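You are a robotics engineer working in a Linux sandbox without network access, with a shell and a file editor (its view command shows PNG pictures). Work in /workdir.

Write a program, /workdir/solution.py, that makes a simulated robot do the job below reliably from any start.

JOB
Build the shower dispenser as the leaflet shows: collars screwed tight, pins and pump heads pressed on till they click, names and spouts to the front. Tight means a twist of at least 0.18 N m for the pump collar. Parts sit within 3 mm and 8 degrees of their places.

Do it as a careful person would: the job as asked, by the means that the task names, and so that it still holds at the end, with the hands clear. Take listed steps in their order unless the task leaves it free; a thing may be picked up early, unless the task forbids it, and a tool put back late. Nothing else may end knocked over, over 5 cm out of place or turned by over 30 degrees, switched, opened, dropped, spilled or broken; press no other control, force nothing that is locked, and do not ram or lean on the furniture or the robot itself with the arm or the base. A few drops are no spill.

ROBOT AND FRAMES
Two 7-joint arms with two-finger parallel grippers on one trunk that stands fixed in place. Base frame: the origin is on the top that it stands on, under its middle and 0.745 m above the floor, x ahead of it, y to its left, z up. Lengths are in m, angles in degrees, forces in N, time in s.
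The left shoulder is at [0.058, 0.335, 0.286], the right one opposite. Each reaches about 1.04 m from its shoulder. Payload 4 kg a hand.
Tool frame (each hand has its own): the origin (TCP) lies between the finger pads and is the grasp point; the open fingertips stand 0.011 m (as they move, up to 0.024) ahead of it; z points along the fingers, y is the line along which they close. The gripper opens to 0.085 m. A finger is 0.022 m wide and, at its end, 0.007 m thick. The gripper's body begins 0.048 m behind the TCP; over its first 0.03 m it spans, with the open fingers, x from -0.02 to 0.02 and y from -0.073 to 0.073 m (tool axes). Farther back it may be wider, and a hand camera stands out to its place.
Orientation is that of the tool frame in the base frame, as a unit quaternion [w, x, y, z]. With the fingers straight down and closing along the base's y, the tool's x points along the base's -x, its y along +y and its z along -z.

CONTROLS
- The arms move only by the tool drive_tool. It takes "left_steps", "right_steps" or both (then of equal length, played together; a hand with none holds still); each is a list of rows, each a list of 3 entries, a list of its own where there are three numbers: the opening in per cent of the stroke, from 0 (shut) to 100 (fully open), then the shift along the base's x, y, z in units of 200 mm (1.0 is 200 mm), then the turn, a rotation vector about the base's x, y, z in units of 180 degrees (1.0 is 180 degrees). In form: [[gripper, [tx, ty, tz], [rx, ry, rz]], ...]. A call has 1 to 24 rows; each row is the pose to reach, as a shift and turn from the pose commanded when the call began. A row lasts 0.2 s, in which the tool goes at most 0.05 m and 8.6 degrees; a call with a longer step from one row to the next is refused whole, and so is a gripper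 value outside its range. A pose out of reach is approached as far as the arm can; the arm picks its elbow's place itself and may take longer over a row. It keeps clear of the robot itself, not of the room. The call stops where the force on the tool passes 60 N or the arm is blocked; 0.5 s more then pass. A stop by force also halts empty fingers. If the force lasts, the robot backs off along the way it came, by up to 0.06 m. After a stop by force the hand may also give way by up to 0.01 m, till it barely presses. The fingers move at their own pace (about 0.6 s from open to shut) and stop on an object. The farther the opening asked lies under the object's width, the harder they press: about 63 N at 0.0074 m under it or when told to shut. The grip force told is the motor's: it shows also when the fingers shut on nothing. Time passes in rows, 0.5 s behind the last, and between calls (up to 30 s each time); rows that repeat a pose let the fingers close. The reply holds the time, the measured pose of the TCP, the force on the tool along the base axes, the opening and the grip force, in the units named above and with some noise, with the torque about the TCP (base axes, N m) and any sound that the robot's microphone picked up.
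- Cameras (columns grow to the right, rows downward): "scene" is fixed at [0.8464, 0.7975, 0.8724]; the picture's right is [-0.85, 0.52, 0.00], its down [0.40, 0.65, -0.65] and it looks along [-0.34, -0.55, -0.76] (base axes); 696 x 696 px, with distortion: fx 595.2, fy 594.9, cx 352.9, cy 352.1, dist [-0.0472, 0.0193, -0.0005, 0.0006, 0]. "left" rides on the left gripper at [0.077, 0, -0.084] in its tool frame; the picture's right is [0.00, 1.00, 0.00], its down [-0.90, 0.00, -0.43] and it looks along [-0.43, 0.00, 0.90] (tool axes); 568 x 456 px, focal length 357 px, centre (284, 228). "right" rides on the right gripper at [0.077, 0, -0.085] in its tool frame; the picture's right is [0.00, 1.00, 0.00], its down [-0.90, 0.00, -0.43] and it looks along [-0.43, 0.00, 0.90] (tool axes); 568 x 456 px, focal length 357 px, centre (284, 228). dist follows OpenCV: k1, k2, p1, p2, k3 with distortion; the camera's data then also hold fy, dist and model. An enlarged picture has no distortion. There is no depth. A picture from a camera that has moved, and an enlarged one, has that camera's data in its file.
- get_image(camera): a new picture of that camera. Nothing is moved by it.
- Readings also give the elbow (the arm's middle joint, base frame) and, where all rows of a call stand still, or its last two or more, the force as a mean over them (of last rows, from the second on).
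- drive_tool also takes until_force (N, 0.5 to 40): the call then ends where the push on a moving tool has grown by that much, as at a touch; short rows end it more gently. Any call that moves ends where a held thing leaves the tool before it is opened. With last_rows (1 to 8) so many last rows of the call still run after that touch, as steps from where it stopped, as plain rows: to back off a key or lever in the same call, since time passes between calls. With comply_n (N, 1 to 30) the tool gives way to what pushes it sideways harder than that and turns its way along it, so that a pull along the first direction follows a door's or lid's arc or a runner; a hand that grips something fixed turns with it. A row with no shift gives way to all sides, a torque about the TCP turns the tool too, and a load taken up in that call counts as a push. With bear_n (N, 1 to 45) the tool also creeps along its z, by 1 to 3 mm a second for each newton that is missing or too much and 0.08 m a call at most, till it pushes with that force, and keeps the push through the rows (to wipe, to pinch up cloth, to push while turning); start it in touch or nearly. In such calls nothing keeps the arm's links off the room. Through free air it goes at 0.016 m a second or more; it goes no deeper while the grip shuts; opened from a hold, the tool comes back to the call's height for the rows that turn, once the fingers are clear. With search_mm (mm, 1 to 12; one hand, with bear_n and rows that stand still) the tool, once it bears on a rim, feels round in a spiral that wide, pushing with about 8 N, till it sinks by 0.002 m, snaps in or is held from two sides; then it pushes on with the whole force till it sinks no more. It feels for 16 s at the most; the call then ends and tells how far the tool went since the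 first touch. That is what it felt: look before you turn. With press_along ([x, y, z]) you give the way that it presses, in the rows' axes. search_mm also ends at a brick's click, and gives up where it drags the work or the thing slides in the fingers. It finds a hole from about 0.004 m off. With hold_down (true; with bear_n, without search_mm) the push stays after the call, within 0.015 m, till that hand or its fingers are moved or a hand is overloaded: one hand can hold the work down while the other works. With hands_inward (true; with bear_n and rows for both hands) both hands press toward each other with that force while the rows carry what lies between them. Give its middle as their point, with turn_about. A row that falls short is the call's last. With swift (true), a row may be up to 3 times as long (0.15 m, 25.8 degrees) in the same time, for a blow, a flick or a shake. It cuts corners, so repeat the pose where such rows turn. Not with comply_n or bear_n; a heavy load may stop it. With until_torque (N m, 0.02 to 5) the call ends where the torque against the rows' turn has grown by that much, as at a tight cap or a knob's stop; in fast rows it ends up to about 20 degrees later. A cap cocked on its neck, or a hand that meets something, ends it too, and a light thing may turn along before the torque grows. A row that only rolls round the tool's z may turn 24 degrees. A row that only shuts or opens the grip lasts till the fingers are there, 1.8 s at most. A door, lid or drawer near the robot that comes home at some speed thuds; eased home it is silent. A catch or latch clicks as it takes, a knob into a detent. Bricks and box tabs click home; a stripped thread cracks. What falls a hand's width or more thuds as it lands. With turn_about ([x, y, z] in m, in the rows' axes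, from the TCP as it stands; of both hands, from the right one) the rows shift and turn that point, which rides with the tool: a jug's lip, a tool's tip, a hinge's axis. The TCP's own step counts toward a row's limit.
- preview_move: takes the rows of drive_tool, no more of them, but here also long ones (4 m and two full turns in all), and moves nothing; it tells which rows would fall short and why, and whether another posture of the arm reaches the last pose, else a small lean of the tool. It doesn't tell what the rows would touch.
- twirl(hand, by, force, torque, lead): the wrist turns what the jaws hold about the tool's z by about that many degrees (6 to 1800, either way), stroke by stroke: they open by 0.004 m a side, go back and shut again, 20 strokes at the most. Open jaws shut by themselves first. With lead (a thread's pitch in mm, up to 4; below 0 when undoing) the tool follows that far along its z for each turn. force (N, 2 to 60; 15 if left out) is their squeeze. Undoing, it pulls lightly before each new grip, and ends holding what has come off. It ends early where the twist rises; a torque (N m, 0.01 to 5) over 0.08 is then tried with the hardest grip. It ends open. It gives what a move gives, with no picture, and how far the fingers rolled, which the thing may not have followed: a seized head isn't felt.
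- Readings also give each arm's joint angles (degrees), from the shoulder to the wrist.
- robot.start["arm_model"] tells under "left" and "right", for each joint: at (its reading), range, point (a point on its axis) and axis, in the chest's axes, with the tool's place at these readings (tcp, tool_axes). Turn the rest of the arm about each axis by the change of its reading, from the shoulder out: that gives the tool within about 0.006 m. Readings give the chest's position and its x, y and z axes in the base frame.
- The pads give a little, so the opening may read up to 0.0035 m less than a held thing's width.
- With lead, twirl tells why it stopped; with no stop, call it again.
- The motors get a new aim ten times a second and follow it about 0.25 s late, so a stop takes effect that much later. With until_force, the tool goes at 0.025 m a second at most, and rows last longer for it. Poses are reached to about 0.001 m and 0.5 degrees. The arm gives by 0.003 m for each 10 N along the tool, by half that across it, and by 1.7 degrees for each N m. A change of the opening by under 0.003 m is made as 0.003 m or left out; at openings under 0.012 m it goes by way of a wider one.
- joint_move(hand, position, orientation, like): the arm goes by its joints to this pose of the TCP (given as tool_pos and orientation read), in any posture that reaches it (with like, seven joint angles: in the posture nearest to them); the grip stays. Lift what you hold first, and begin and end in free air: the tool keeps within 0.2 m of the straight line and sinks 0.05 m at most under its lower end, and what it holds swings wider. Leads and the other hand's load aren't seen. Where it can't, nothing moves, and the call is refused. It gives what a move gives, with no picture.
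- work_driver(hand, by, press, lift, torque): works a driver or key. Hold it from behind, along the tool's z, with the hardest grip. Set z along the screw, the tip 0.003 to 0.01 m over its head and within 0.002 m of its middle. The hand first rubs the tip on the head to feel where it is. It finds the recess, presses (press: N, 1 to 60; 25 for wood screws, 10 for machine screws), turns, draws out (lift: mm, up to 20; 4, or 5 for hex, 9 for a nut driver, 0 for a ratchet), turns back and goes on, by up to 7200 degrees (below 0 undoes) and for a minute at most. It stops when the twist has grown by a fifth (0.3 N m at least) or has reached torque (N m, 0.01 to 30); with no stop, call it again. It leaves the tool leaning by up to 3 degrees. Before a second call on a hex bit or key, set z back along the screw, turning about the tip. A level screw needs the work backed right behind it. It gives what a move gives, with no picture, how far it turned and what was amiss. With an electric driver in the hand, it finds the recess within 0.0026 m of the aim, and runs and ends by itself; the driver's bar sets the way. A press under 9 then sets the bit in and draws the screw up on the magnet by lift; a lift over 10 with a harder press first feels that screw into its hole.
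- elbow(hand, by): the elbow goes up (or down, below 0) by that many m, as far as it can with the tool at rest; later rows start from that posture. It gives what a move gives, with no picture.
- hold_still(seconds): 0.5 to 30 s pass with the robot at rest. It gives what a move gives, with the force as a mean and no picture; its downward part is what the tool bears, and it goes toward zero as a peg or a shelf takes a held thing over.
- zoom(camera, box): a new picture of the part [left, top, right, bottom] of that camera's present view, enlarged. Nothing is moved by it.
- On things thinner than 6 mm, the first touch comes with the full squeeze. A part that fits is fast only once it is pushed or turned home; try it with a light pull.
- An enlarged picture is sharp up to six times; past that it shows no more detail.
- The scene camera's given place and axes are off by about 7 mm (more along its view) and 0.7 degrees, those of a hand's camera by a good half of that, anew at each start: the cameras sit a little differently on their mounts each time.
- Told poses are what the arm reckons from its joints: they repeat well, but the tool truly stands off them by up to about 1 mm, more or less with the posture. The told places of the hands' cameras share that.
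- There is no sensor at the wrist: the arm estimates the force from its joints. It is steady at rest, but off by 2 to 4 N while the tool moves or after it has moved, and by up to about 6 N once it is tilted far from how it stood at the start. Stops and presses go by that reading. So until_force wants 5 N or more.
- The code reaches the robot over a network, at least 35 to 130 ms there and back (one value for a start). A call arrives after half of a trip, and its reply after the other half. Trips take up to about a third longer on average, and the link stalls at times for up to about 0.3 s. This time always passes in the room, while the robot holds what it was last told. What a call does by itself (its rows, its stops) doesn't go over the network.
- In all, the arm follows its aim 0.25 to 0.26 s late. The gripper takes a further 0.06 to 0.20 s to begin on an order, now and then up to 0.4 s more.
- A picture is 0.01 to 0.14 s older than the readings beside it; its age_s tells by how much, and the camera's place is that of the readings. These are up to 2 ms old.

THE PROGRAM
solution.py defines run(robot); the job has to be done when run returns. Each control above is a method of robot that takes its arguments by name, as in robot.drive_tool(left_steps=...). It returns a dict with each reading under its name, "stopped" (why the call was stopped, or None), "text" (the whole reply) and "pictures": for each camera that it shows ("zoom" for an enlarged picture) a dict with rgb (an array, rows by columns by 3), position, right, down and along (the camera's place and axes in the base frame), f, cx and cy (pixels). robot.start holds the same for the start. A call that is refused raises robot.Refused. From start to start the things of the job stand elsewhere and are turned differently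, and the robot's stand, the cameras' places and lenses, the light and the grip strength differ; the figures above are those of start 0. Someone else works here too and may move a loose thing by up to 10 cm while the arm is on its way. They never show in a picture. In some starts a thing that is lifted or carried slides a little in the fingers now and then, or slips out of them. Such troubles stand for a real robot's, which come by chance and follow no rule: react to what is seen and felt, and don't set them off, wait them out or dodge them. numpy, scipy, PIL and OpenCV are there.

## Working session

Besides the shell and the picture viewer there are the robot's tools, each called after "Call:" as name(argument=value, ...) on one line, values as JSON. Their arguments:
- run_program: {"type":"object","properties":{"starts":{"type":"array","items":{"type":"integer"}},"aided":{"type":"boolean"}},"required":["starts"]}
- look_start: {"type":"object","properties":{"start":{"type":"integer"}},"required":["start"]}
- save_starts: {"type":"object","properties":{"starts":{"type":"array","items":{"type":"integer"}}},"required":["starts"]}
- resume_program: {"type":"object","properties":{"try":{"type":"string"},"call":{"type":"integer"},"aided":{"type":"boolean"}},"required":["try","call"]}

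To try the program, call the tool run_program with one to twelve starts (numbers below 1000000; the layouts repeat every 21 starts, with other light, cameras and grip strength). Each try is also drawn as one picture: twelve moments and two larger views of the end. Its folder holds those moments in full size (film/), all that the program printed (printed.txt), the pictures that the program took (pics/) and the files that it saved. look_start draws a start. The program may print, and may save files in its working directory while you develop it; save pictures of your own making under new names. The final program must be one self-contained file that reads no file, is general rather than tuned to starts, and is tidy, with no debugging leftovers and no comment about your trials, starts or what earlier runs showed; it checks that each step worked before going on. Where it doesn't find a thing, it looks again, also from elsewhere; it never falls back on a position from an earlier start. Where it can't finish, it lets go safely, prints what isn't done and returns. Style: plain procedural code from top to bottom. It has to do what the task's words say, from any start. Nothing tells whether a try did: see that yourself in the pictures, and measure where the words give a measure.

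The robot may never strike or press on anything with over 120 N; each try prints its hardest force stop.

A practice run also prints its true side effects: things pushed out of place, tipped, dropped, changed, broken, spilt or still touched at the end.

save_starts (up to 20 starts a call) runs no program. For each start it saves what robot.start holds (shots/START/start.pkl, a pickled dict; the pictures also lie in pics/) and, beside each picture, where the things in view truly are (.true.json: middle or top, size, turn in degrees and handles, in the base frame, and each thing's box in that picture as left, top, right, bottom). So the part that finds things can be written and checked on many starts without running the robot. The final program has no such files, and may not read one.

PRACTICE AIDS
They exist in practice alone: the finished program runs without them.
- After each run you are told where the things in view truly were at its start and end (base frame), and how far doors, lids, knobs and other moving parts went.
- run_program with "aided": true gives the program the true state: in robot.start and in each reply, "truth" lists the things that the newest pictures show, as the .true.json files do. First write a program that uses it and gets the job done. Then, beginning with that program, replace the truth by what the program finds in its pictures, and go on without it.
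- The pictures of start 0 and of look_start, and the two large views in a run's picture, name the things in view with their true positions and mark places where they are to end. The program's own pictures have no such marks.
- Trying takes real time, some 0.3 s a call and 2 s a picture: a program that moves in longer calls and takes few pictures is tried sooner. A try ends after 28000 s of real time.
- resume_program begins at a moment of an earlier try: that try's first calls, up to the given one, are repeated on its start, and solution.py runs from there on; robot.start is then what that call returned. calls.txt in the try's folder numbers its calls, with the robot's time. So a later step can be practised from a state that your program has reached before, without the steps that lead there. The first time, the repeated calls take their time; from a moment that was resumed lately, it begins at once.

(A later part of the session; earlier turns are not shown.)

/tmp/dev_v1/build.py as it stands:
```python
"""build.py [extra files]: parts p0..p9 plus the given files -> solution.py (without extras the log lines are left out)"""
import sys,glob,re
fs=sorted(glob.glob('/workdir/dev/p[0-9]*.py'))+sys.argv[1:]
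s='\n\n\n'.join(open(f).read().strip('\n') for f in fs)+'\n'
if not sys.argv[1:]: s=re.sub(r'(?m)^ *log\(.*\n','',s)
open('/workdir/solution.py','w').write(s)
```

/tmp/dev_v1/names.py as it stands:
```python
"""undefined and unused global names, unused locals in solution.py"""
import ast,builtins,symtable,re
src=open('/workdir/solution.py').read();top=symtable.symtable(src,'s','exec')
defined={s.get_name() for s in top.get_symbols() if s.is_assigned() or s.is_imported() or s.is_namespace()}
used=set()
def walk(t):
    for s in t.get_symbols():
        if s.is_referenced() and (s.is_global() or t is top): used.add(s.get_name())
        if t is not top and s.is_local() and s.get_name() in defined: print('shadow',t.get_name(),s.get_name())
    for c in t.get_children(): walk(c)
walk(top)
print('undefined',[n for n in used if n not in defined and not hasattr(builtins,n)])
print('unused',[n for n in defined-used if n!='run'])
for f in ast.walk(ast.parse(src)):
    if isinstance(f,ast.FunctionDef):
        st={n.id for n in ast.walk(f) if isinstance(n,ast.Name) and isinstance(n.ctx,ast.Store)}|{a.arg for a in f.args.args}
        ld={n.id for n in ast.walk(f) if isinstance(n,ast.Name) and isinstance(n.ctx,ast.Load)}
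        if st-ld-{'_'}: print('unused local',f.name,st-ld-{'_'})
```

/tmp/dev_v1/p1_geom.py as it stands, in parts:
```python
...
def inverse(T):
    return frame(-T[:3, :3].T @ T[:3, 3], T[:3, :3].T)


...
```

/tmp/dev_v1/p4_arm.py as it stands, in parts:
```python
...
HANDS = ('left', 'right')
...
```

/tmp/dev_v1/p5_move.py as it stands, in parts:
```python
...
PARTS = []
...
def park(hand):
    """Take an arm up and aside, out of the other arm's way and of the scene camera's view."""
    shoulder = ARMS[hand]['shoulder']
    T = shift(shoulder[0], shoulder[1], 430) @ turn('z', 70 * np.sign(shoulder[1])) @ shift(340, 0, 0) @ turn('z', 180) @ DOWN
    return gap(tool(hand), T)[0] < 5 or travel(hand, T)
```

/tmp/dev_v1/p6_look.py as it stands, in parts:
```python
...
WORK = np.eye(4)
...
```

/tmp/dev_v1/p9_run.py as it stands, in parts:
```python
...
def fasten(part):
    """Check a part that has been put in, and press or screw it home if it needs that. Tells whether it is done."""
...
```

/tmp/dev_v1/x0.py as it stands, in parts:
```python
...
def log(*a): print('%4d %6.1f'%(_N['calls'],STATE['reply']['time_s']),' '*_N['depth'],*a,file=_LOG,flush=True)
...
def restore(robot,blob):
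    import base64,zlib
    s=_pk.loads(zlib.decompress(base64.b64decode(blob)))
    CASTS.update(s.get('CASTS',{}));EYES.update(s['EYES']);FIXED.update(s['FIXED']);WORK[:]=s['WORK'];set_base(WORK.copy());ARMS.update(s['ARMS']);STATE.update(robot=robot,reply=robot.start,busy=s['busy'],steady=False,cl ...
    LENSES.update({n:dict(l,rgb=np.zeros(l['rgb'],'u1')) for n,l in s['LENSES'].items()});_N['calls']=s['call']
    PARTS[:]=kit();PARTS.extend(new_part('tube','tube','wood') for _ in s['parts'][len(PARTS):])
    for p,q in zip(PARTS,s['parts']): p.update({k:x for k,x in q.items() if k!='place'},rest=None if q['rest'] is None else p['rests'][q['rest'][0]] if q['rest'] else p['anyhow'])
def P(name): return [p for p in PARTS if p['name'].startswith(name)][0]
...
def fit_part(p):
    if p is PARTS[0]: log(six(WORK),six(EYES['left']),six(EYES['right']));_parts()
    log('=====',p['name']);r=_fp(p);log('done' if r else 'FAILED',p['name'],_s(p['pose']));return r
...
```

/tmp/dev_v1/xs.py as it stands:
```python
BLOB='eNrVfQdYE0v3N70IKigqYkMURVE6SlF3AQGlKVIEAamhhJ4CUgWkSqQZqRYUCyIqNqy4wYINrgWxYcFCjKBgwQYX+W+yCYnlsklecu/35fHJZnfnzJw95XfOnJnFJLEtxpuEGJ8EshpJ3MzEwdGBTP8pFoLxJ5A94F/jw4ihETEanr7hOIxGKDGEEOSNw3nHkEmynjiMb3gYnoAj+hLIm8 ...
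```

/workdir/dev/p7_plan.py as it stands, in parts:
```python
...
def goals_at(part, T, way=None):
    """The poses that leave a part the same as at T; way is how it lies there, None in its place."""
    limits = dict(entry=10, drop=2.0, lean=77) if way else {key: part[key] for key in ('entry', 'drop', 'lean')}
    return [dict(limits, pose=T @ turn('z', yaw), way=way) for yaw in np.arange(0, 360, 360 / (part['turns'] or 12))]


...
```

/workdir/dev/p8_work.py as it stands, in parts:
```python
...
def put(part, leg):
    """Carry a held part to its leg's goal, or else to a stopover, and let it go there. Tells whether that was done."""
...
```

```bash
cd /workdir && cat > dev/x6.py <<'EOF'
def run(robot):
    restore(robot,BLOB);_N['ready']=1
    p=P('head of the orange');h='left'
    leg=dict(hand=h,G=inverse(p['grip']),across=26,goal=goals_at(p,WORK@p['place'])[0],height=0.0)
    p['aim_back']=_AIM[0];ok=put(p,leg);log('put',ok,p['fast']);p['done']=ok and fasten(p);log('fasten',p['done'])
    q=P('head of the blue');q['aim_back']=_AIM[1];q['done']=p['done'] and fit_part(q)
    for h in HANDS: park(h)
    print('Not done:',[p['name'] for p in PARTS if not p['done']])
_AIM=(-1.0,-1.5)
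EOF
python dev/build.py dev/x0.py dev/xs.py dev/x6.py && python dev/names.py | tail -3
```

```text
undefined []
unused ['feel', '_sys']
unused local _track {'w'}
```

Call:
resume_program(try="027_start61", call=881, aided=true)

```text
start 61: the program ran to its end; ended at 1543 s after 70 calls; force stops 0; side effects: none; picture: runs/029_start61/film.png
truly, at the start (base frame, m): refill bottle middle [0.221, -0.055, 0.064], turned -30.0 degrees; name plate middle [0.301, -0.272, 0.027], turned 45.0 degrees; dosing pump middle [0.52, 0.237, 0.078], turned 45.0 degrees; refill bottle middle [0.127, -0.112, 0.064], turned 134.0 degrees; name plate middle [0.417, -0.156, 0.027], turned 45.0 degrees; dosing pump middle [0.578, 0.295, 0.078], turned 45.0 degrees; refill bottle middle [0.272, -0.011, 0.064], turned 45.0 degrees; name plate middle [0.359, -0.214, 0.027], turned 45.0 degrees; dosing pump middle [0.636, 0.353, 0.078], turned 45.0 degrees; locking bar middle [0.53, -0.021, 0.025], turned 45.0 degrees; drip trough middle [0.26, -0.119, 0.02], turned 45.0 degrees; drip grid middle [0.313, -0.171, 0.023], turned 45.0 degrees; pump collar middle [0.566, 0.191, 0.022], turned 45.0 degrees; pump head middle [0.621, 0.135, 0.021], turned 45.0 degrees; pump collar middle [0.616, 0.26, 0.022], turned 57.0 degrees; pump head middle [0.679, 0.193, 0.021], turned 45.0 degrees
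truly, at the end (base frame, m): refill bottle middle [0.377, 0.045, 0.07], turned -45.0 degrees; name plate middle [0.399, 0.024, 0.039], turned 45.0 degrees; dosing pump middle [0.377, 0.045, 0.09], turned -3.0 degrees; refill bottle middle [0.421, 0.09, 0.07], turned 135.0 degrees; name plate middle [0.442, 0.068, 0.039], turned 45.0 degrees; dosing pump middle [0.422, 0.09, 0.09], turned 48.0 degrees; refill bottle middle [0.465, 0.133, 0.07], turned 45.0 degrees; name plate middle [0.486, 0.111, 0.039], turned 45.0 degrees; dosing pump middle [0.466, 0.132, 0.09], turned 40.0 degrees; locking bar middle [0.421, 0.089, 0.104], turned 45.0 degrees; drip trough middle [0.463, 0.047, 0.026], turned 45.0 degrees; drip grid middle [0.463, 0.046, 0.032], turned 45.0 degrees; pump collar middle [0.377, 0.045, 0.117], turned 35.0 degrees; pump head middle [0.435, 0.077, 0.153], turned 45.0 degrees; pump collar middle [0.421, 0.09, 0.117], turned 47.0 degrees; pump head middle [0.39, 0.031, 0.153], turned 45.0 degrees
Not done: []
```

```bash
cd /workdir; grep -v "snap\|travel\|recognise" runs/029_start61/log.txt | cut -c1-220 | head -70; grep -A3 "search_mm" runs/029_start61/texts.txt | cut -c1-600 | head
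```

```text
 885 1419.6   look_in_hand head of the orange bottle left -> True cpu0.0
 885 1419.6   base [ 0.1  0.   0.2  0.  -0.1 -0.1]
 885 1419.6   choose_goal head of the orange bottle leg True -> True cpu0.0
 887 1423.6   ## drive_tool {'stopped': 'stopped in row 5 (left hand): the force on the tool changed by as much as was asked; the commanded pose now li'} [0.4, -1.5, 2.6] 0.0256 39.2
 888 1440.8    ## drive_tool {'the left tool went since the first touch': [0.0016, 0.0001, 0.0001]} [-3.0, 0.0, 7.6] 0.0256 38.7
 888 1440.8   feel_round left -> None cpu0.0
 888 1440.8   short 9.690467612079658
 893 1444.0   look_in_hand head of the orange bottle left -> True cpu0.0
 893 1444.0   base [-0.  -0.1 -0.2  0.1 -0.1 -0. ]
 893 1444.0   choose_goal head of the orange bottle leg True -> True cpu0.0
 895 1447.7   ## drive_tool {'stopped': 'stopped in row 4 (left hand): the force on the tool changed by as much as was asked; the commanded pose now li'} [-0.9, -1.1, 1.5] 0.0256 39.0
 896 1465.0    ## drive_tool {'the left tool went since the first touch': [0.0024, -0.002, 0.0002]} [-1.7, 1.1, 9.4] 0.0256 39.2
 896 1465.0   feel_round left -> None cpu0.0
 896 1465.0   short 9.901817115761276
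 901 1468.2   look_in_hand head of the orange bottle left -> True cpu0.0
 901 1468.2   base [-0.1  0.6  0.5 -0.1  0.1  0. ]
 901 1468.2   choose_goal head of the orange bottle leg True -> True cpu0.0
 903 1472.1   ## drive_tool {'stopped': 'stopped in row 5 (left hand): the force on the tool changed by as much as was asked; the commanded pose now li'} [-1.5, 0.8, 0.6] 0.0256 38.3
 908 1476.3   push_home left 50 -> True cpu0.0
 908 1476.3   short -0.25971955857801277
 911 1480.2  put head of the orange bottle leg -> True cpu1.4
 911 1480.2  put True True
 917 1483.8  base [ 0.4 -0.3 -0.8 -0.  -0.1  0. ]
 917 1483.8  measured W[  0.2   0.  132.2  -0.7   0.6   0.3] 0.9418781988585984
 917 1483.8  fasten True
 917 1483.8  ===== head of the blue bottle
 917 1483.8  plan head of the blue bottle ('left', '2.5', 42.0, 'W[  88.5  338.1   27.2 -179.9    0.2   29.9]', 'W[ -0.   62.  159.6 180.    0.   30. ]', '0.0', False) cpu0.2
 922 1491.3   inspected 0.9658001337385267 way0 W[ 88.7 337.4  -0.5  -0.    0.2   0. ]
 922 1491.3  inspect head of the blue bottle left -> True cpu0.1
 923 1491.3  plan head of the blue bottle ('left', '2.5', 42.0, 'W[  88.8  337.4   27.2 -179.9    0.2   30. ]', 'W[ -0.   62.  159.6 180.    0.   30. ]', '0.0', False) cpu0.1
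 926 1495.3   last look 0.9653009324704713 1.0 (0.6666036305677214, 0.2941833949880472)
 930 1501.4  take head of the blue bottle leg -> True cpu0.1
 934 1505.4   look_in_hand head of the blue bottle left -> True cpu0.0
 934 1505.4   base [-0.2 -0.3  0.3  0.   0.   0. ]
 934 1505.4   choose_goal head of the blue bottle leg True -> True cpu0.0
 936 1509.4   ## drive_tool {'stopped': 'stopped in row 5 (left hand): the force on the tool changed by as much as was asked; the commanded pose now li'} [-0.8, 0.9, 0.1] 0.0256 39.2
 936 1509.4   MOVED drive_tool dosing pump [-0. 61. 78.] -> [ 1. 62. 79.] tilt 0 1 yaw 40.0 40.0 in tool [ 1. -1. -9.] dist 89
 937 1526.7    ## drive_tool {'the left tool went since the first touch': [-0.0012, 0.002, -0.0034]} [-4.3, -1.4, 9.0] 0.0256 38.7
 937 1526.7   feel_round left -> None cpu0.1
 940 1529.3   push_home left 50 -> True cpu0.0
 940 1529.3   short -0.1556009066908075
 943 1533.3  put head of the blue bottle leg -> True cpu0.5
 949 1537.0  base [ 0.3  0.2 -0.1 -0.   0.  -0. ]
 949 1537.0  measured W[ -0.3  61.3 131.3  -0.6   0.9  -0.4] 0.9125269524926125
 949 1537.0  done head of the blue bottle W[ -0.3  61.3 131.3  -0.6   0.9  -0.4]
888 drive_tool {'bear_n': 10, 'search_mm': 3, 'press_along': [0, 0, -1]} time_s: 1440.8
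left_tool_pos: [0.4263, 0.0879, 0.1813]
left_orientation: [0.001, 0.991, -0.137, 0.003]
left_ft_force: [-3.0, 0.0, 7.6]
--
896 drive_tool {'bear_n': 10, 'search_mm': 3, 'press_along': [0, 0, -1]} time_s: 1465.0
left_tool_pos: [0.4285, 0.0875, 0.1815]
left_orientation: [-0.001, 0.99, -0.141, 0.005]
left_ft_force: [-1.7, 1.1, 9.4]
--
```

```bash
cd /workdir && python dev/build.py && python dev/names.py | tail -3 && cp solution.py dev/clean_v2.py && python dev/build.py dev/x0.py && cat dev/lg.sh dev/odd.sh dev/sm.py
```

```text
shadow roll_to k
undefined []
unused []
#!/bin/bash
# lg.sh run 'from pattern' [lines] [extra exclude]
grep -v -E "snap (left|right|scene)|travel.*True|choose_goal.*True|inspect.*True|  base |look_in_hand.*True|put .*True|feel_round|  done ${4:+|$4}" /workdir/runs/$1/log.txt | sed -n "/$2/,\$p" | sed -E "s/stopped in row [0-9]+ \((left|right) hand\): //g; s/the force on the tool changed by as much as was asked[^']*', [^}]*/FORCE/; s/it sank and bears again[^']*'/SANK/; s/the held thing left the tool[^}]*/LEFT/; s/ of the / /g; s/ cpu0\.[0-9]//; s/  +/ /g; s/([0-9]\.[0-9][0-9])[0-9]+/\1/g" | cut -c1-150 | head -${3:-100}
#!/bin/bash
# odd.sh run : only unusual lines
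dev/lg.sh $1 '===== drip trough' 2000 "inspected (0.[89]|1.0)|take .*True|stroke|  plan .*False|FORCE|force on the tool changed|'snap'|push_home.*True|come_upright.*(left|right)|tighten|measured .* (0.[89]|1.0)|MOVED twirl|  press |recognise|seek|survey|last look (0.[6-9]|1.0)|review .* 0.[67]" | awk '{ if ($0 ~ /MOVED/) { n=split($0,a,/[][]/); split(a[2],p," "); split(a[4],q," "); d=sqrt((p[1]-q[1])^2+(p[2]-q[2])^2+(p[3]-q[3])^2); if (d<'${3:-12}') next } ; if ($0 ~ / short /) next; if ($0 ~ /=====/) {h=$0; next}; if (h) {print h; h=""}; print }' | cut -c1-140 | head -${2:-80}
import sys,glob,re
for d in sorted(glob.glob('/workdir/runs/%s_*'%sys.argv[1])):
    L=open(d+'/log.txt').read().split('\n');cur='';ev=[]
    for l in L:
        m=re.search(r'===== (.*)',l)
        if m: cur=re.sub(r' of the| bottle$|name ','',m[1]).replace(' ','_') if 'of the' in m[1] else m[1].replace('name ','').replace(' ','_');continue
        c=l.split()[0] if l.strip() else ''
        if 'left the tool' in l: ev.append('SLIP:%s@%s'%(cur,c))
        elif 'passed its limit' in l: ev.append('F60:%s@%s'%(cur,c))
        elif 'blocked' in l: ev.append('BLOCK:%s@%s'%(cur,c))
        elif 'feel_round' in l: ev.append('feel:'+cur)
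        elif 'REFUSED' in l: ev.append('ref')
        elif re.search(r' take .*False',l): ev.append('notake:%s@%s'%(cur,c))
        elif re.search(r' inspect .*False',l): ev.append('gone:%s@%s'%(cur,c))
        elif re.search(r' make_room',l): ev.append('room:%s@%s'%(cur,c))
        elif 'FAILED' in l: ev.append('FAILED:'+cur)
        elif re.search(r'MOVED joint_move',l):
            m=re.search(r'MOVED \w+ (.*?) \[.*dist (\d+)',l)
            if m[1].split()[-1] not in cur: ev.append('HIT?%s@%s'%(m[1].split()[-1],c))
    out=[]
    for e in ev:
        if out and out[-1][0]==e: out[-1][1]+=1
        else: out.append([e,1])
    print(d.split('/')[-1],' '.join(e+('x%d'%n if n>1 else '') for e,n in out)[:600])
```

Call:
run_program(starts=[100,61,65,67,68,69,70,71,72,73,74,75], aided=true)

```text
start 100: the program ran to its end; ended at 1446 s after 915 calls; force stops 0; side effects: none; picture: runs/030_start100/film.png
truly, at the start (base frame, m): refill bottle middle [0.25, -0.104, 0.064], turned 45.0 degrees; name plate middle [0.337, -0.307, 0.027], turned 45.0 degrees; dosing pump middle [0.555, 0.202, 0.078], turned 45.0 degrees; refill bottle middle [0.148, -0.174, 0.064], turned 136.0 degrees; name plate middle [0.453, -0.191, 0.027], turned 45.0 degrees; dosing pump middle [0.613, 0.26, 0.078], turned 45.0 degrees; refill bottle middle [0.32, 0.013, 0.064], turned 146.0 degrees; name plate middle [0.395, -0.249, 0.027], turned 45.0 degrees; dosing pump middle [0.671, 0.317, 0.078], turned 45.0 degrees; locking bar middle [0.566, -0.057, 0.025], turned 45.0 degrees; drip trough middle [0.296, -0.154, 0.02], turned 45.0 degrees; drip grid middle [0.348, -0.206, 0.023], turned 45.0 degrees; pump collar middle [0.601, 0.156, 0.022], turned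 45.0 degrees; pump head middle [0.663, 0.116, 0.021], turned -122.0 degrees; pump collar middle [0.676, 0.206, 0.022], turned 141.0 degrees; pump head middle [0.715, 0.158, 0.021], turned 45.0 degrees
truly, at the end (base frame, m): refill bottle middle [0.412, 0.01, 0.07], turned 45.0 degrees; name plate middle [0.433, -0.012, 0.039], turned 45.0 degrees; dosing pump middle [0.5, 0.097, 0.09], turned 46.0 degrees; refill bottle middle [0.456, 0.053, 0.07], turned 135.0 degrees; name plate middle [0.477, 0.032, 0.039], turned 45.0 degrees; dosing pump middle [0.455, 0.053, 0.091], turned 18.0 degrees; refill bottle middle [0.5, 0.097, 0.07], turned 135.0 degrees; name plate middle [0.521, 0.076, 0.039], turned 45.0 degrees; dosing pump middle [0.412, 0.011, 0.09], turned -15.0 degrees; locking bar middle [0.456, 0.053, 0.104], turned 45.0 degrees; drip trough middle [0.498, 0.01, 0.026], turned 45.0 degrees; drip grid middle [0.498, 0.009, 0.032], turned 45.0 degrees; pump collar middle [0.5, 0.097, 0.117], turned 33.0 degrees; pump head middle [0.426, -0.002, 0.153], turned 48.0 degrees; pump collar middle [0.456, 0.053, 0.117], turned 117.0 degrees; pump head middle [0.469, 0.04, 0.153], turned 46.0 degrees
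The dispenser is built.

start 61: the program ran to its end; ended at 1412 s after 913 calls; force stops 0; side effects: none; picture: runs/030_start61/film.png
truly, at the start (base frame, m): refill bottle middle [0.221, -0.055, 0.064], turned -30.0 degrees; name plate middle [0.301, -0.272, 0.027], turned 45.0 degrees; dosing pump middle [0.52, 0.237, 0.078], turned 45.0 degrees; refill bottle middle [0.127, -0.112, 0.064], turned 134.0 degrees; name plate middle [0.417, -0.156, 0.027], turned 45.0 degrees; dosing pump middle [0.578, 0.295, 0.078], turned 45.0 degrees; refill bottle middle [0.272, -0.011, 0.064], turned 45.0 degrees; name plate middle [0.359, -0.214, 0.027], turned 45.0 degrees; dosing pump middle [0.636, 0.353, 0.078], turned 45.0 degrees; locking bar middle [0.53, -0.021, 0.025], turned 45.0 degrees; drip trough middle [0.26, -0.119, 0.02], turned 45.0 degrees; drip grid middle [0.313, -0.171, 0.023], turned 45.0 degrees; pump collar middle [0.566, 0.191, 0.022], turned 45.0 degrees; pump head middle [0.621, 0.135, 0.021], turned 45.0 degrees; pump collar middle [0.616, 0.26, 0.022], turned 57.0 degrees; pump head middle [0.679, 0.193, 0.021], turned 45.0 degrees
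truly, at the end (base frame, m): refill bottle middle [0.377, 0.045, 0.07], turned -45.0 degrees; name plate middle [0.399, 0.023, 0.039], turned 45.0 degrees; dosing pump middle [0.377, 0.045, 0.09], turned 16.0 degrees; refill bottle middle [0.422, 0.089, 0.07], turned 135.0 degrees; name plate middle [0.443, 0.067, 0.039], turned 45.0 degrees; dosing pump middle [0.423, 0.088, 0.09], turned 21.0 degrees; refill bottle middle [0.465, 0.132, 0.07], turned 45.0 degrees; name plate middle [0.487, 0.111, 0.039], turned 45.0 degrees; dosing pump middle [0.466, 0.132, 0.091], turned -10.0 degrees; locking bar middle [0.422, 0.088, 0.104], turned 45.0 degrees; drip trough middle [0.464, 0.046, 0.026], turned 45.0 degrees; drip grid middle [0.463, 0.046, 0.032], turned 45.0 degrees; pump collar middle [0.377, 0.045, 0.117], turned 36.0 degrees; pump head middle [0.479, 0.119, 0.153], turned 45.0 degrees; pump collar middle [0.422, 0.089, 0.117], turned 47.0 degrees; pump head middle [0.391, 0.032, 0.153], turned 45.0 degrees
The dispenser is built.

start 65: the program ran to its end; ended at 1313 s after 862 calls; force stops 0; side effects: none; picture: runs/030_start65/film.png
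truly, at the start (base frame, m): refill bottle middle [0.214, -0.069, 0.064], turned 45.0 degrees; name plate middle [0.301, -0.272, 0.027], turned 45.0 degrees; dosing pump middle [0.52, 0.237, 0.078], turned 45.0 degrees; refill bottle middle [0.107, -0.228, 0.022], turned 156.0 degrees; name plate middle [0.417, -0.156, 0.027], turned 45.0 degrees; dosing pump middle [0.578, 0.295, 0.078], turned 45.0 degrees; refill bottle middle [0.353, 0.118, 0.064], turned 52.0 degrees; name plate middle [0.359, -0.214, 0.027], turned 45.0 degrees; dosing pump middle [0.636, 0.353, 0.078], turned 45.0 degrees; locking bar middle [0.53, -0.021, 0.025], turned 45.0 degrees; drip trough middle [0.26, -0.119, 0.02], turned 45.0 degrees; drip grid middle [0.313, -0.171, 0.023], turned 45.0 degrees; pump collar middle [0.566, 0.191, 0.022], turned 45.0 degrees; pump head middle [0.621, 0.135, 0.021], turned 45.0 degrees; pump collar middle [0.641, 0.242, 0.022], turned 129.0 degrees; pump head middle [0.679, 0.193, 0.021], turned 45.0 degrees
truly, at the end (base frame, m): refill bottle middle [0.376, 0.045, 0.07], turned 45.0 degrees; name plate middle [0.398, 0.024, 0.039], turned 45.0 degrees; dosing pump middle [0.464, 0.133, 0.09], turned 47.0 degrees; refill bottle middle [0.421, 0.09, 0.07], turned 135.0 degrees; name plate middle [0.442, 0.068, 0.039], turned 45.0 degrees; dosing pump middle [0.421, 0.09, 0.09], turned 50.0 degrees; refill bottle middle [0.464, 0.133, 0.07], turned 135.0 degrees; name plate middle [0.486, 0.111, 0.039], turned 45.0 degrees; dosing pump middle [0.377, 0.045, 0.09], turned 14.0 degrees; locking bar middle [0.421, 0.089, 0.104], turned 45.0 degrees; drip trough middle [0.463, 0.046, 0.026], turned 45.0 degrees; drip grid middle [0.464, 0.046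, 0.032], turned 45.0 degrees; pump collar middle [0.421, 0.09, 0.117], turned 29.0 degrees; pump head middle [0.39, 0.032, 0.153], turned 45.0 degrees; pump collar middle [0.464, 0.133, 0.117], turned 87.0 degrees; pump head middle [0.434, 0.077, 0.153], turned 44.0 degrees
The dispenser is built.

start 67: the program ran to its end; ended at 1438 s after 993 calls; force stops 0; side effects: none; picture: runs/030_start67/film.png
truly, at the start (base frame, m): refill bottle middle [0.216, -0.042, 0.064], turned 36.0 degrees; name plate middle [0.301, -0.272, 0.027], turned 45.0 degrees; dosing pump middle [0.52, 0.237, 0.078], turned 45.0 degrees; refill bottle middle [0.045, -0.184, 0.022], turned -81.0 degrees; name plate middle [0.417, -0.156, 0.027], turned 45.0 degrees; dosing pump middle [0.578, 0.295, 0.078], turned 45.0 degrees; refill bottle middle [0.279, 0.045, 0.064], turned -60.0 degrees; name plate middle [0.359, -0.214, 0.027], turned 45.0 degrees; dosing pump middle [0.636, 0.353, 0.078], turned 45.0 degrees; locking bar middle [0.53, -0.021, 0.025], turned 45.0 degrees; drip trough middle [0.26, -0.119, 0.02], turned 45.0 degrees; drip grid middle [0.313, -0.171, 0.023], turned 45.0 degrees; pump collar middle [0.566, 0.191, 0.022], turned 45.0 degrees; pump head middle [0.621, 0.135, 0.021], turned 45.0 degrees; pump collar middle [0.624, 0.249, 0.022], turned 45.0 degrees; pump head middle [0.679, 0.193, 0.021], turned 45.0 degrees
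truly, at the end (base frame, m): refill bottle middle [0.377, 0.045, 0.07], turned 45.0 degrees; name plate middle [0.398, 0.023, 0.039], turned 45.0 degrees; dosing pump middle [0.465, 0.132, 0.09], turned 8.0 degrees; refill bottle middle [0.421, 0.09, 0.07], turned 45.0 degrees; name plate middle [0.443, 0.068, 0.039], turned 45.0 degrees; dosing pump middle [0.421, 0.089, 0.09], turned 17.0 degrees; refill bottle middle [0.465, 0.132, 0.07], turned -45.0 degrees; name plate middle [0.486, 0.112, 0.039], turned 44.0 degrees; dosing pump middle [0.377, 0.044, 0.09], turned 17.0 degrees; locking bar middle [0.421, 0.089, 0.104], turned 45.0 degrees; drip trough middle [0.464, 0.046, 0.026], turned 45.0 degrees; drip grid middle [0.464, 0.046, 0.032], turned 45.0 degrees; pump collar middle [0.465, 0.132, 0.117], turned 35.0 degrees; pump head middle [0.434, 0.076, 0.153], turned 45.0 degrees; pump collar middle [0.377, 0.045, 0.117], turned 36.0 degrees; pump head middle [0.39, 0.031, 0.153], turned 44.0 degrees
The dispenser is built.

start 68: the program ran to its end; ended at 1175 s after 809 calls; force stops 0; side effects: none; picture: runs/030_start68/film.png
truly, at the start (base frame, m): refill bottle middle [0.013, -0.177, 0.022], turned -64.0 degrees; name plate middle [0.301, -0.272, 0.027], turned 45.0 degrees; dosing pump middle [0.52, 0.237, 0.078], turned 45.0 degrees; refill bottle middle [0.193, -0.064, 0.064], turned 44.0 degrees; name plate middle [0.417, -0.156, 0.027], turned 45.0 degrees; dosing pump middle [0.578, 0.295, 0.078], turned 45.0 degrees; refill bottle middle [0.272, -0.011, 0.064], turned 45.0 degrees; name plate middle [0.359, -0.214, 0.027], turned 45.0 degrees; dosing pump middle [0.636, 0.353, 0.078], turned 45.0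 degrees; locking bar middle [0.53, -0.021, 0.025], turned 45.0 degrees; drip trough middle [0.26, -0.119, 0.02], turned 45.0 degrees; drip grid middle [0.313, -0.171, 0.023], turned 45.0 degrees; pump collar middle [0.566, 0.191, 0.022], turned 45.0 degrees; pump head middle [0.621, 0.135, 0.021], turned 45.0 degrees; pump collar middle [0.612, 0.235, 0.022], turned 144.0 degrees; pump head middle [0.679, 0.193, 0.021], turned 45.0 degrees
truly, at the end (base frame, m): refill bottle middle [0.376, 0.044, 0.07], turned 135.0 degrees; name plate middle [0.399, 0.023, 0.039], turned 46.0 degrees; dosing pump middle [0.421, 0.088, 0.09], turned 20.0 degrees; refill bottle middle [0.42, 0.089, 0.07], turned 45.0 degrees; name plate middle [0.441, 0.067, 0.039], turned 46.0 degrees; dosing pump middle [0.376, 0.045, 0.09], turned 13.0 degrees; refill bottle middle [0.464, 0.132, 0.07], turned 45.0 degrees; name plate middle [0.485, 0.111, 0.039], turned 45.0 degrees; dosing pump middle [0.464, 0.132, 0.09], turned 20.0 degrees; locking bar middle [0.42, 0.088, 0.104], turned 45.0 degrees; drip trough middle [0.463, 0.045, 0.026], turned 45.0 degrees; drip grid middle [0.462, 0.044, 0.038], turned 45.0 degrees; pump collar middle [0.376, 0.044, 0.117], turned 33.0 degrees; pump head middle [0.389, 0.031, 0.153], turned 45.0 degrees; pump collar middle [0.464, 0.132, 0.117], turned 129.0 degrees; pump head middle [0.434, 0.075, 0.153], turned 45.0 degrees
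The dispenser is built.

start 69: the program ran to its end; ended at 1537 s after 965 calls; force stops 0; side effects: none; picture: runs/030_start69/film.png
truly, at the start (base frame, m): refill bottle middle [0.208, -0.047, 0.064], turned 17.0 degrees; name plate middle [0.301, -0.272, 0.027], turned 45.0 degrees; dosing pump middle [0.52, 0.237, 0.078], turned 45.0 degrees; refill bottle middle [0.075, -0.214, 0.022], turned 66.0 degrees; name plate middle [0.417, -0.156, 0.027], turned 45.0 degrees; dosing pump middle [0.578, 0.295, 0.078], turned 45.0 degrees; refill bottle middle [0.26, 0.018, 0.064], turned 88.0 degrees; name plate middle [0.359, -0.214, 0.027], turned 45.0 degrees; dosing pump middle [0.636, 0.353, 0.078], turned 45.0 degrees; locking bar middle [0.53, -0.021, 0.025], turned 45.0 degrees; drip trough middle [0.26, -0.119, 0.02], turned 45.0 degrees; drip grid middle [0.313, -0.171, 0.023], turned 45.0 degrees; pump collar middle [0.566, 0.191, 0.022], turned 45.0 degrees; pump head middle [0.623, 0.154, 0.021], turned -170.0 degrees; pump collar middle [0.624, 0.249, 0.022], turned 45.0 degrees; pump head middle [0.679, 0.193, 0.021], turned 45.0 degrees
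truly, at the end (base frame, m): refill bottle middle [0.377, 0.044, 0.07], turned 45.0 degrees; name plate middle [0.398, 0.022, 0.039], turned 45.0 degrees; dosing pump middle [0.466, 0.131, 0.09], turned 15.0 degrees; refill bottle middle [0.421, 0.088, 0.07], turned 45.0 degrees; name plate middle [0.442, 0.066, 0.039], turned 45.0 degrees; dosing pump middle [0.421, 0.087, 0.09], turned 16.0 degrees; refill bottle middle [0.465, 0.132, 0.07], turned 135.0 degrees; name plate middle [0.486, 0.11, 0.039], turned 45.0 degrees; dosing pump middle [0.377, 0.044, 0.091], turned -12.0 degrees; locking bar middle [0.422, 0.087, 0.104], turned 45.0 degrees; drip trough middle [0.464, 0.045, 0.026], turned 45.0 degrees; drip grid middle [0.464, 0.046, 0.032], turned 45.0 degrees; pump collar middle [0.377, 0.044, 0.117], turned 28.0 degrees; pump head middle [0.434, 0.074, 0.153], turned 45.0 degrees; pump collar middle [0.421, 0.088, 0.117], turned 29.0 degrees; pump head middle [0.389, 0.03, 0.153], turned 41.0 degrees
The dispenser is built.

start 70: the program ran to its end; ended at 1657 s after 1070 calls; force stops 0; side effects: none; picture: runs/030_start70/film.png
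truly, at the start (base frame, m): refill bottle middle [0.5, -0.105, 0.064], turned 2.0 degrees; name plate middle [0.655, -0.129, 0.027], turned 90.0 degrees; dosing pump middle [0.45, 0.385, 0.078], turned 90.0 degrees; refill bottle middle [0.437, -0.106, 0.064], turned 1.0 degrees; name plate middle [0.655, 0.035, 0.027], turned 90.0 degrees; dosing pump middle [0.45, 0.467, 0.078], turned 90.0 degrees; refill bottle middle [0.504, 0.025, 0.064], turned 148.0 degrees; name plate middle [0.655, -0.047, 0.027], turned 90.0 degrees; dosing pump middle [0.45, 0.549, 0.078], turned 90.0 degrees; locking bar middle [0.64, 0.21, 0.025], turned 90.0 degrees; drip trough middle [0.548, -0.177, 0.02], turned 2.0 degrees; drip grid middle [0.592, -0.05, 0.023], turned 90.0 degrees; pump collar middle [0.515, 0.385, 0.022], turned 90.0 degrees; pump head middle [0.594, 0.385, 0.021], turned 90.0 degrees; pump collar middle [0.517, 0.458, 0.022], turned -69.0 degrees; pump head middle [0.594, 0.467, 0.021], turned 90.0 degrees
truly, at the end (base frame, m): refill bottle middle [0.485, 0.148, 0.07], turned 90.0 degrees; name plate middle [0.515, 0.147, 0.039], turned 90.0 degrees; dosing pump middle [0.486, 0.272, 0.09], turned 62.0 degrees; refill bottle middle [0.485, 0.21, 0.07], turned 0.0 degrees; name plate middle [0.515, 0.21, 0.039], turned 90.0 degrees; dosing pump middle [0.485, 0.149, 0.09], turned 30.0 degrees; refill bottle middle [0.486, 0.272, 0.07], turned 180.0 degrees; name plate middle [0.515, 0.272, 0.039], turned 90.0 degrees; dosing pump middle [0.485, 0.21, 0.09], turned 59.0 degrees; locking bar middle [0.485, 0.21, 0.104], turned 90.0 degrees; drip trough middle [0.546, 0.21, 0.026], turned -90.0 degrees; drip grid middle [0.545, 0.209, 0.032], turned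 90.0 degrees; pump collar middle [0.485, 0.148, 0.117], turned 79.0 degrees; pump head middle [0.503, 0.149, 0.153], turned 90.0 degrees; pump collar middle [0.486, 0.272, 0.117], turned -113.0 degrees; pump head middle [0.504, 0.21, 0.153], turned 90.0 degrees
The dispenser is built.

start 71: the program ran to its end; ended at 1380 s after 916 calls; force stops 0; side effects: none; picture: runs/030_start71/film.png
truly, at the start (base frame, m): refill bottle middle [0.093, -0.225, 0.022], turned 48.0 degrees; name plate middle [0.301, -0.272, 0.027], turned 45.0 degrees; dosing pump middle [0.52, 0.237, 0.078], turned 45.0 degrees; refill bottle middle [0.095, -0.126, 0.064], turned 46.0 degrees; name plate middle [0.417, -0.156, 0.027], turned 45.0 degrees; dosing pump middle [0.578, 0.295, 0.078], turned 45.0 degrees; refill bottle middle [0.272, -0.011, 0.064], turned 45.0 degrees; name plate middle [0.359, -0.214, 0.027], turned 45.0 degrees; dosing pump middle [0.636, 0.353, 0.078], turned 45.0 degrees; locking bar middle [0.53, -0.021, 0.025], turned 45.0 degrees; drip trough middle [0.26, -0.119, 0.02], turned 45.0 degrees; drip grid middle [0.313, -0.171, 0.023], turned 45.0 degrees; pump collar middle [0.566, 0.191, 0.022], turned 45.0 degrees; pump head middle [0.61, 0.139, 0.021], turned 122.0 degrees; pump collar middle [0.624, 0.249, 0.022], turned 45.0 degrees; pump head middle [0.679, 0.193, 0.021], turned 45.0 degrees
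truly, at the end (base frame, m): refill bottle middle [0.376, 0.045, 0.07], turned 45.0 degrees; name plate middle [0.398, 0.023, 0.039], turned 45.0 degrees; dosing pump middle [0.421, 0.088, 0.09], turned 16.0 degrees; refill bottle middle [0.421, 0.088, 0.07], turned 45.0 degrees; name plate middle [0.442, 0.067, 0.039], turned 45.0 degrees; dosing pump middle [0.465, 0.132, 0.09], turned 35.0 degrees; refill bottle middle [0.464, 0.132, 0.07], turned 45.0 degrees; name plate middle [0.486, 0.11, 0.039], turned 45.0 degrees; dosing pump middle [0.377, 0.044, 0.09], turned -12.0 degrees; locking bar middle [0.421, 0.087, 0.104], turned 45.0 degrees; drip trough middle [0.463, 0.046, 0.026], turned 45.0 degrees; drip grid middle [0.464, 0.046, 0.032], turned 45.0 degrees; pump collar middle [0.376, 0.045, 0.117], turned 34.0 degrees; pump head middle [0.39, 0.031, 0.153], turned 44.0 degrees; pump collar middle [0.464, 0.132, 0.117], turned 1.0 degrees; pump head middle [0.434, 0.075, 0.153], turned 44.0 degrees
The dispenser is built.

start 72: the program ran to its end; ended at 1710 s after 1000 calls; force stops 0; side effects: none; picture: runs/030_start72/film.png
truly, at the start (base frame, m): refill bottle middle [0.214, -0.069, 0.064], turned 45.0 degrees; name plate middle [0.301, -0.272, 0.027], turned 45.0 degrees; dosing pump middle [0.52, 0.237, 0.078], turned 45.0 degrees; refill bottle middle [0.048, -0.089, 0.022], turned 61.0 degrees; name plate middle [0.417, -0.156, 0.027], turned 45.0 degrees; dosing pump middle [0.578, 0.295, 0.078], turned 45.0 degrees; refill bottle middle [0.294, 0.054, 0.064], turned -39.0 degrees; name plate middle [0.359, -0.214, 0.027], turned 45.0 degrees; dosing pump middle [0.636, 0.353, 0.078], turned 45.0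 degrees; locking bar middle [0.53, -0.021, 0.025], turned 45.0 degrees; drip trough middle [0.26, -0.119, 0.02], turned 45.0 degrees; drip grid middle [0.313, -0.171, 0.023], turned 45.0 degrees; pump collar middle [0.542, 0.193, 0.022], turned 31.0 degrees; pump head middle [0.621, 0.135, 0.021], turned 45.0 degrees; pump collar middle [0.624, 0.249, 0.022], turned 45.0 degrees; pump head middle [0.679, 0.193, 0.021], turned 45.0 degrees
truly, at the end (base frame, m): refill bottle middle [0.376, 0.045, 0.07], turned 45.0 degrees; name plate middle [0.398, 0.023, 0.039], turned 45.0 degrees; dosing pump middle [0.465, 0.132, 0.09], turned 48.0 degrees; refill bottle middle [0.421, 0.089, 0.07], turned 135.0 degrees; name plate middle [0.442, 0.067, 0.039], turned 45.0 degrees; dosing pump middle [0.377, 0.044, 0.09], turned -17.0 degrees; refill bottle middle [0.465, 0.132, 0.07], turned 45.0 degrees; name plate middle [0.486, 0.111, 0.039], turned 45.0 degrees; dosing pump middle [0.421, 0.09, 0.09], turned 51.0 degrees; locking bar middle [0.421, 0.088, 0.104], turned 45.0 degrees; drip trough middle [0.463, 0.045, 0.026], turned 45.0 degrees; drip grid middle [0.462, 0.045, 0.032], turned 45.0 degrees; pump collar middle [0.376, 0.045, 0.117], turned -13.0 degrees; pump head middle [0.434, 0.076, 0.153], turned 45.0 degrees; pump collar middle [0.421, 0.089, 0.117], turned 31.0 degrees; pump head middle [0.389, 0.031, 0.153], turned 45.0 degrees
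The dispenser is built.

start 73: the program ran to its end; ended at 1223 s after 779 calls; force stops 0; side effects: none; picture: runs/030_start73/film.png
truly, at the start (base frame, m): refill bottle middle [0.211, -0.045, 0.064], turned -4.0 degrees; name plate middle [0.301, -0.272, 0.027], turned 45.0 degrees; dosing pump middle [0.52, 0.237, 0.078], turned 45.0 degrees; refill bottle middle [0.156, -0.127, 0.064], turned 45.0 degrees; name plate middle [0.417, -0.156, 0.027], turned 45.0 degrees; dosing pump middle [0.578, 0.295, 0.078], turned 45.0 degrees; refill bottle middle [0.272, -0.011, 0.064], turned 45.0 degrees; name plate middle [0.359, -0.214, 0.027], turned 45.0 degrees; dosing pump middle [0.636, 0.353, 0.078], turned 45.0 degrees; locking bar middle [0.53, -0.021, 0.025], turned 45.0 degrees; drip trough middle [0.26, -0.119, 0.02], turned 45.0 degrees; drip grid middle [0.313, -0.171, 0.023], turned 45.0 degrees; pump collar middle [0.566, 0.191, 0.022], turned 45.0 degrees; pump head middle [0.621, 0.135, 0.021], turned 45.0 degrees; pump collar middle [0.624, 0.249, 0.022], turned 45.0 degrees; pump head middle [0.679, 0.193, 0.021], turned 45.0 degrees
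truly, at the end (base frame, m): refill bottle middle [0.376, 0.044, 0.07], turned 44.0 degrees; name plate middle [0.398, 0.023, 0.039], turned 45.0 degrees; dosing pump middle [0.465, 0.133, 0.09], turned 48.0 degrees; refill bottle middle [0.42, 0.089, 0.07], turned 45.0 degrees; name plate middle [0.442, 0.067, 0.039], turned 45.0 degrees; dosing pump middle [0.42, 0.089, 0.09], turned 14.0 degrees; refill bottle middle [0.465, 0.132, 0.07], turned 45.0 degrees; name plate middle [0.485, 0.11, 0.039], turned 45.0 degrees; dosing pump middle [0.377, 0.044, 0.09], turned -15.0 degrees; locking bar middle [0.421, 0.088, 0.104], turned 45.0 degrees; drip trough middle [0.463, 0.046, 0.026], turned 45.0 degrees; drip grid middle [0.464, 0.046, 0.032], turned 45.0 degrees; pump collar middle [0.376, 0.044, 0.117], turned 2.0 degrees; pump head middle [0.478, 0.12, 0.153], turned 45.0 degrees; pump collar middle [0.42, 0.089, 0.117], turned -2.0 degrees; pump head middle [0.433, 0.076, 0.153], turned 45.0 degrees
The dispenser is built.

start 74: the program ran to its end; ended at 1353 s after 925 calls; force stops 0; side effects: none; picture: runs/030_start74/film.png
truly, at the start (base frame, m): refill bottle middle [0.18, -0.075, 0.064], turned 57.0 degrees; name plate middle [0.301, -0.272, 0.027], turned 45.0 degrees; dosing pump middle [0.52, 0.237, 0.078], turned 45.0 degrees; refill bottle middle [0.125, -0.131, 0.064], turned 65.0 degrees; name plate middle [0.417, -0.156, 0.027], turned 45.0 degrees; dosing pump middle [0.578, 0.295, 0.078], turned 45.0 degrees; refill bottle middle [0.266, 0.006, 0.064], turned -160.0 degrees; name plate middle [0.359, -0.214, 0.027], turned 45.0 degrees; dosing pump middle [0.636, 0.353, 0.078], turned 45.0 degrees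; locking bar middle [0.53, -0.021, 0.025], turned 45.0 degrees; drip trough middle [0.26, -0.119, 0.02], turned 45.0 degrees; drip grid middle [0.313, -0.171, 0.023], turned 45.0 degrees; pump collar middle [0.566, 0.191, 0.022], turned 45.0 degrees; pump head middle [0.621, 0.135, 0.021], turned 45.0 degrees; pump collar middle [0.624, 0.249, 0.022], turned 45.0 degrees; pump head middle [0.679, 0.193, 0.021], turned 45.0 degrees
truly, at the end (base frame, m): refill bottle middle [0.377, 0.045, 0.07], turned 135.0 degrees; name plate middle [0.398, 0.024, 0.039], turned 45.0 degrees; dosing pump middle [0.377, 0.045, 0.09], turned 16.0 degrees; refill bottle middle [0.422, 0.089, 0.07], turned 135.0 degrees; name plate middle [0.443, 0.068, 0.039], turned 45.0 degrees; dosing pump middle [0.422, 0.089, 0.09], turned 14.0 degrees; refill bottle middle [0.464, 0.133, 0.07], turned -135.0 degrees; name plate middle [0.486, 0.111, 0.039], turned 45.0 degrees; dosing pump middle [0.464, 0.133, 0.09], turned 38.0 degrees; locking bar middle [0.422, 0.089, 0.104], turned 45.0 degrees; drip trough middle [0.464, 0.047, 0.026], turned 45.0 degrees; drip grid middle [0.464, 0.047, 0.032], turned 45.0 degrees; pump collar middle [0.422, 0.089, 0.117], turned 57.0 degrees; pump head middle [0.477, 0.12, 0.153], turned 45.0 degrees; pump collar middle [0.377, 0.045, 0.117], turned 5.0 degrees; pump head middle [0.39, 0.032, 0.153], turned 45.0 degrees
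The dispenser is built.

start 75: the program ran to its end; ended at 1187 s after 818 calls; force stops 0; side effects: none; picture: runs/030_start75/film.png
truly, at the start (base frame, m): refill bottle middle [0.214, -0.069, 0.064], turned 45.0 degrees; name plate middle [0.301, -0.272, 0.027], turned 45.0 degrees; dosing pump middle [0.52, 0.237, 0.078], turned 45.0 degrees; refill bottle middle [0.152, -0.107, 0.064], turned -168.0 degrees; name plate middle [0.417, -0.156, 0.027], turned 45.0 degrees; dosing pump middle [0.578, 0.295, 0.078], turned 45.0 degrees; refill bottle middle [0.257, 0.01, 0.064], turned -140.0 degrees; name plate middle [0.359, -0.214, 0.027], turned 45.0 degrees; dosing pump middle [0.636, 0.353, 0.078], turned 45.0 degrees; locking bar middle [0.53, -0.021, 0.025], turned 45.0 degrees; drip trough middle [0.26, -0.119, 0.02], turned 45.0 degrees; drip grid middle [0.313, -0.171, 0.023], turned 45.0 degrees; pump collar middle [0.566, 0.191, 0.022], turned 45.0 degrees; pump head middle [0.621, 0.135, 0.021], turned 45.0 degrees; pump collar middle [0.608, 0.242, 0.022], turned 10.0 degrees; pump head middle [0.679, 0.193, 0.021], turned 45.0 degrees
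truly, at the end (base frame, m): refill bottle middle [0.377, 0.045, 0.07], turned 45.0 degrees; name plate middle [0.398, 0.023, 0.039], turned 45.0 degrees; dosing pump middle [0.464, 0.133, 0.09], turned 46.0 degrees; refill bottle middle [0.421, 0.09, 0.07], turned -135.0 degrees; name plate middle [0.442, 0.068, 0.039], turned 46.0 degrees; dosing pump middle [0.421, 0.089, 0.09], turned 10.0 degrees; refill bottle middle [0.464, 0.133, 0.07], turned -135.0 degrees; name plate middle [0.486, 0.112, 0.039], turned 45.0 degrees; dosing pump middle [0.378, 0.044, 0.09], turned 14.0 degrees; locking bar middle [0.421, 0.089, 0.104], turned 45.0 degrees; drip trough middle [0.463, 0.047, 0.026], turned 45.0 degrees; drip grid middle [0.463, 0.046, 0.032], turned 45.0 degrees; pump collar middle [0.377, 0.045, 0.117], turned 6.0 degrees; pump head middle [0.434, 0.076, 0.153], turned 45.0 degrees; pump collar middle [0.464, 0.133, 0.117], turned -4.0 degrees; pump head middle [0.391, 0.031, 0.154], turned 45.0 degrees
The dispenser is built.
```

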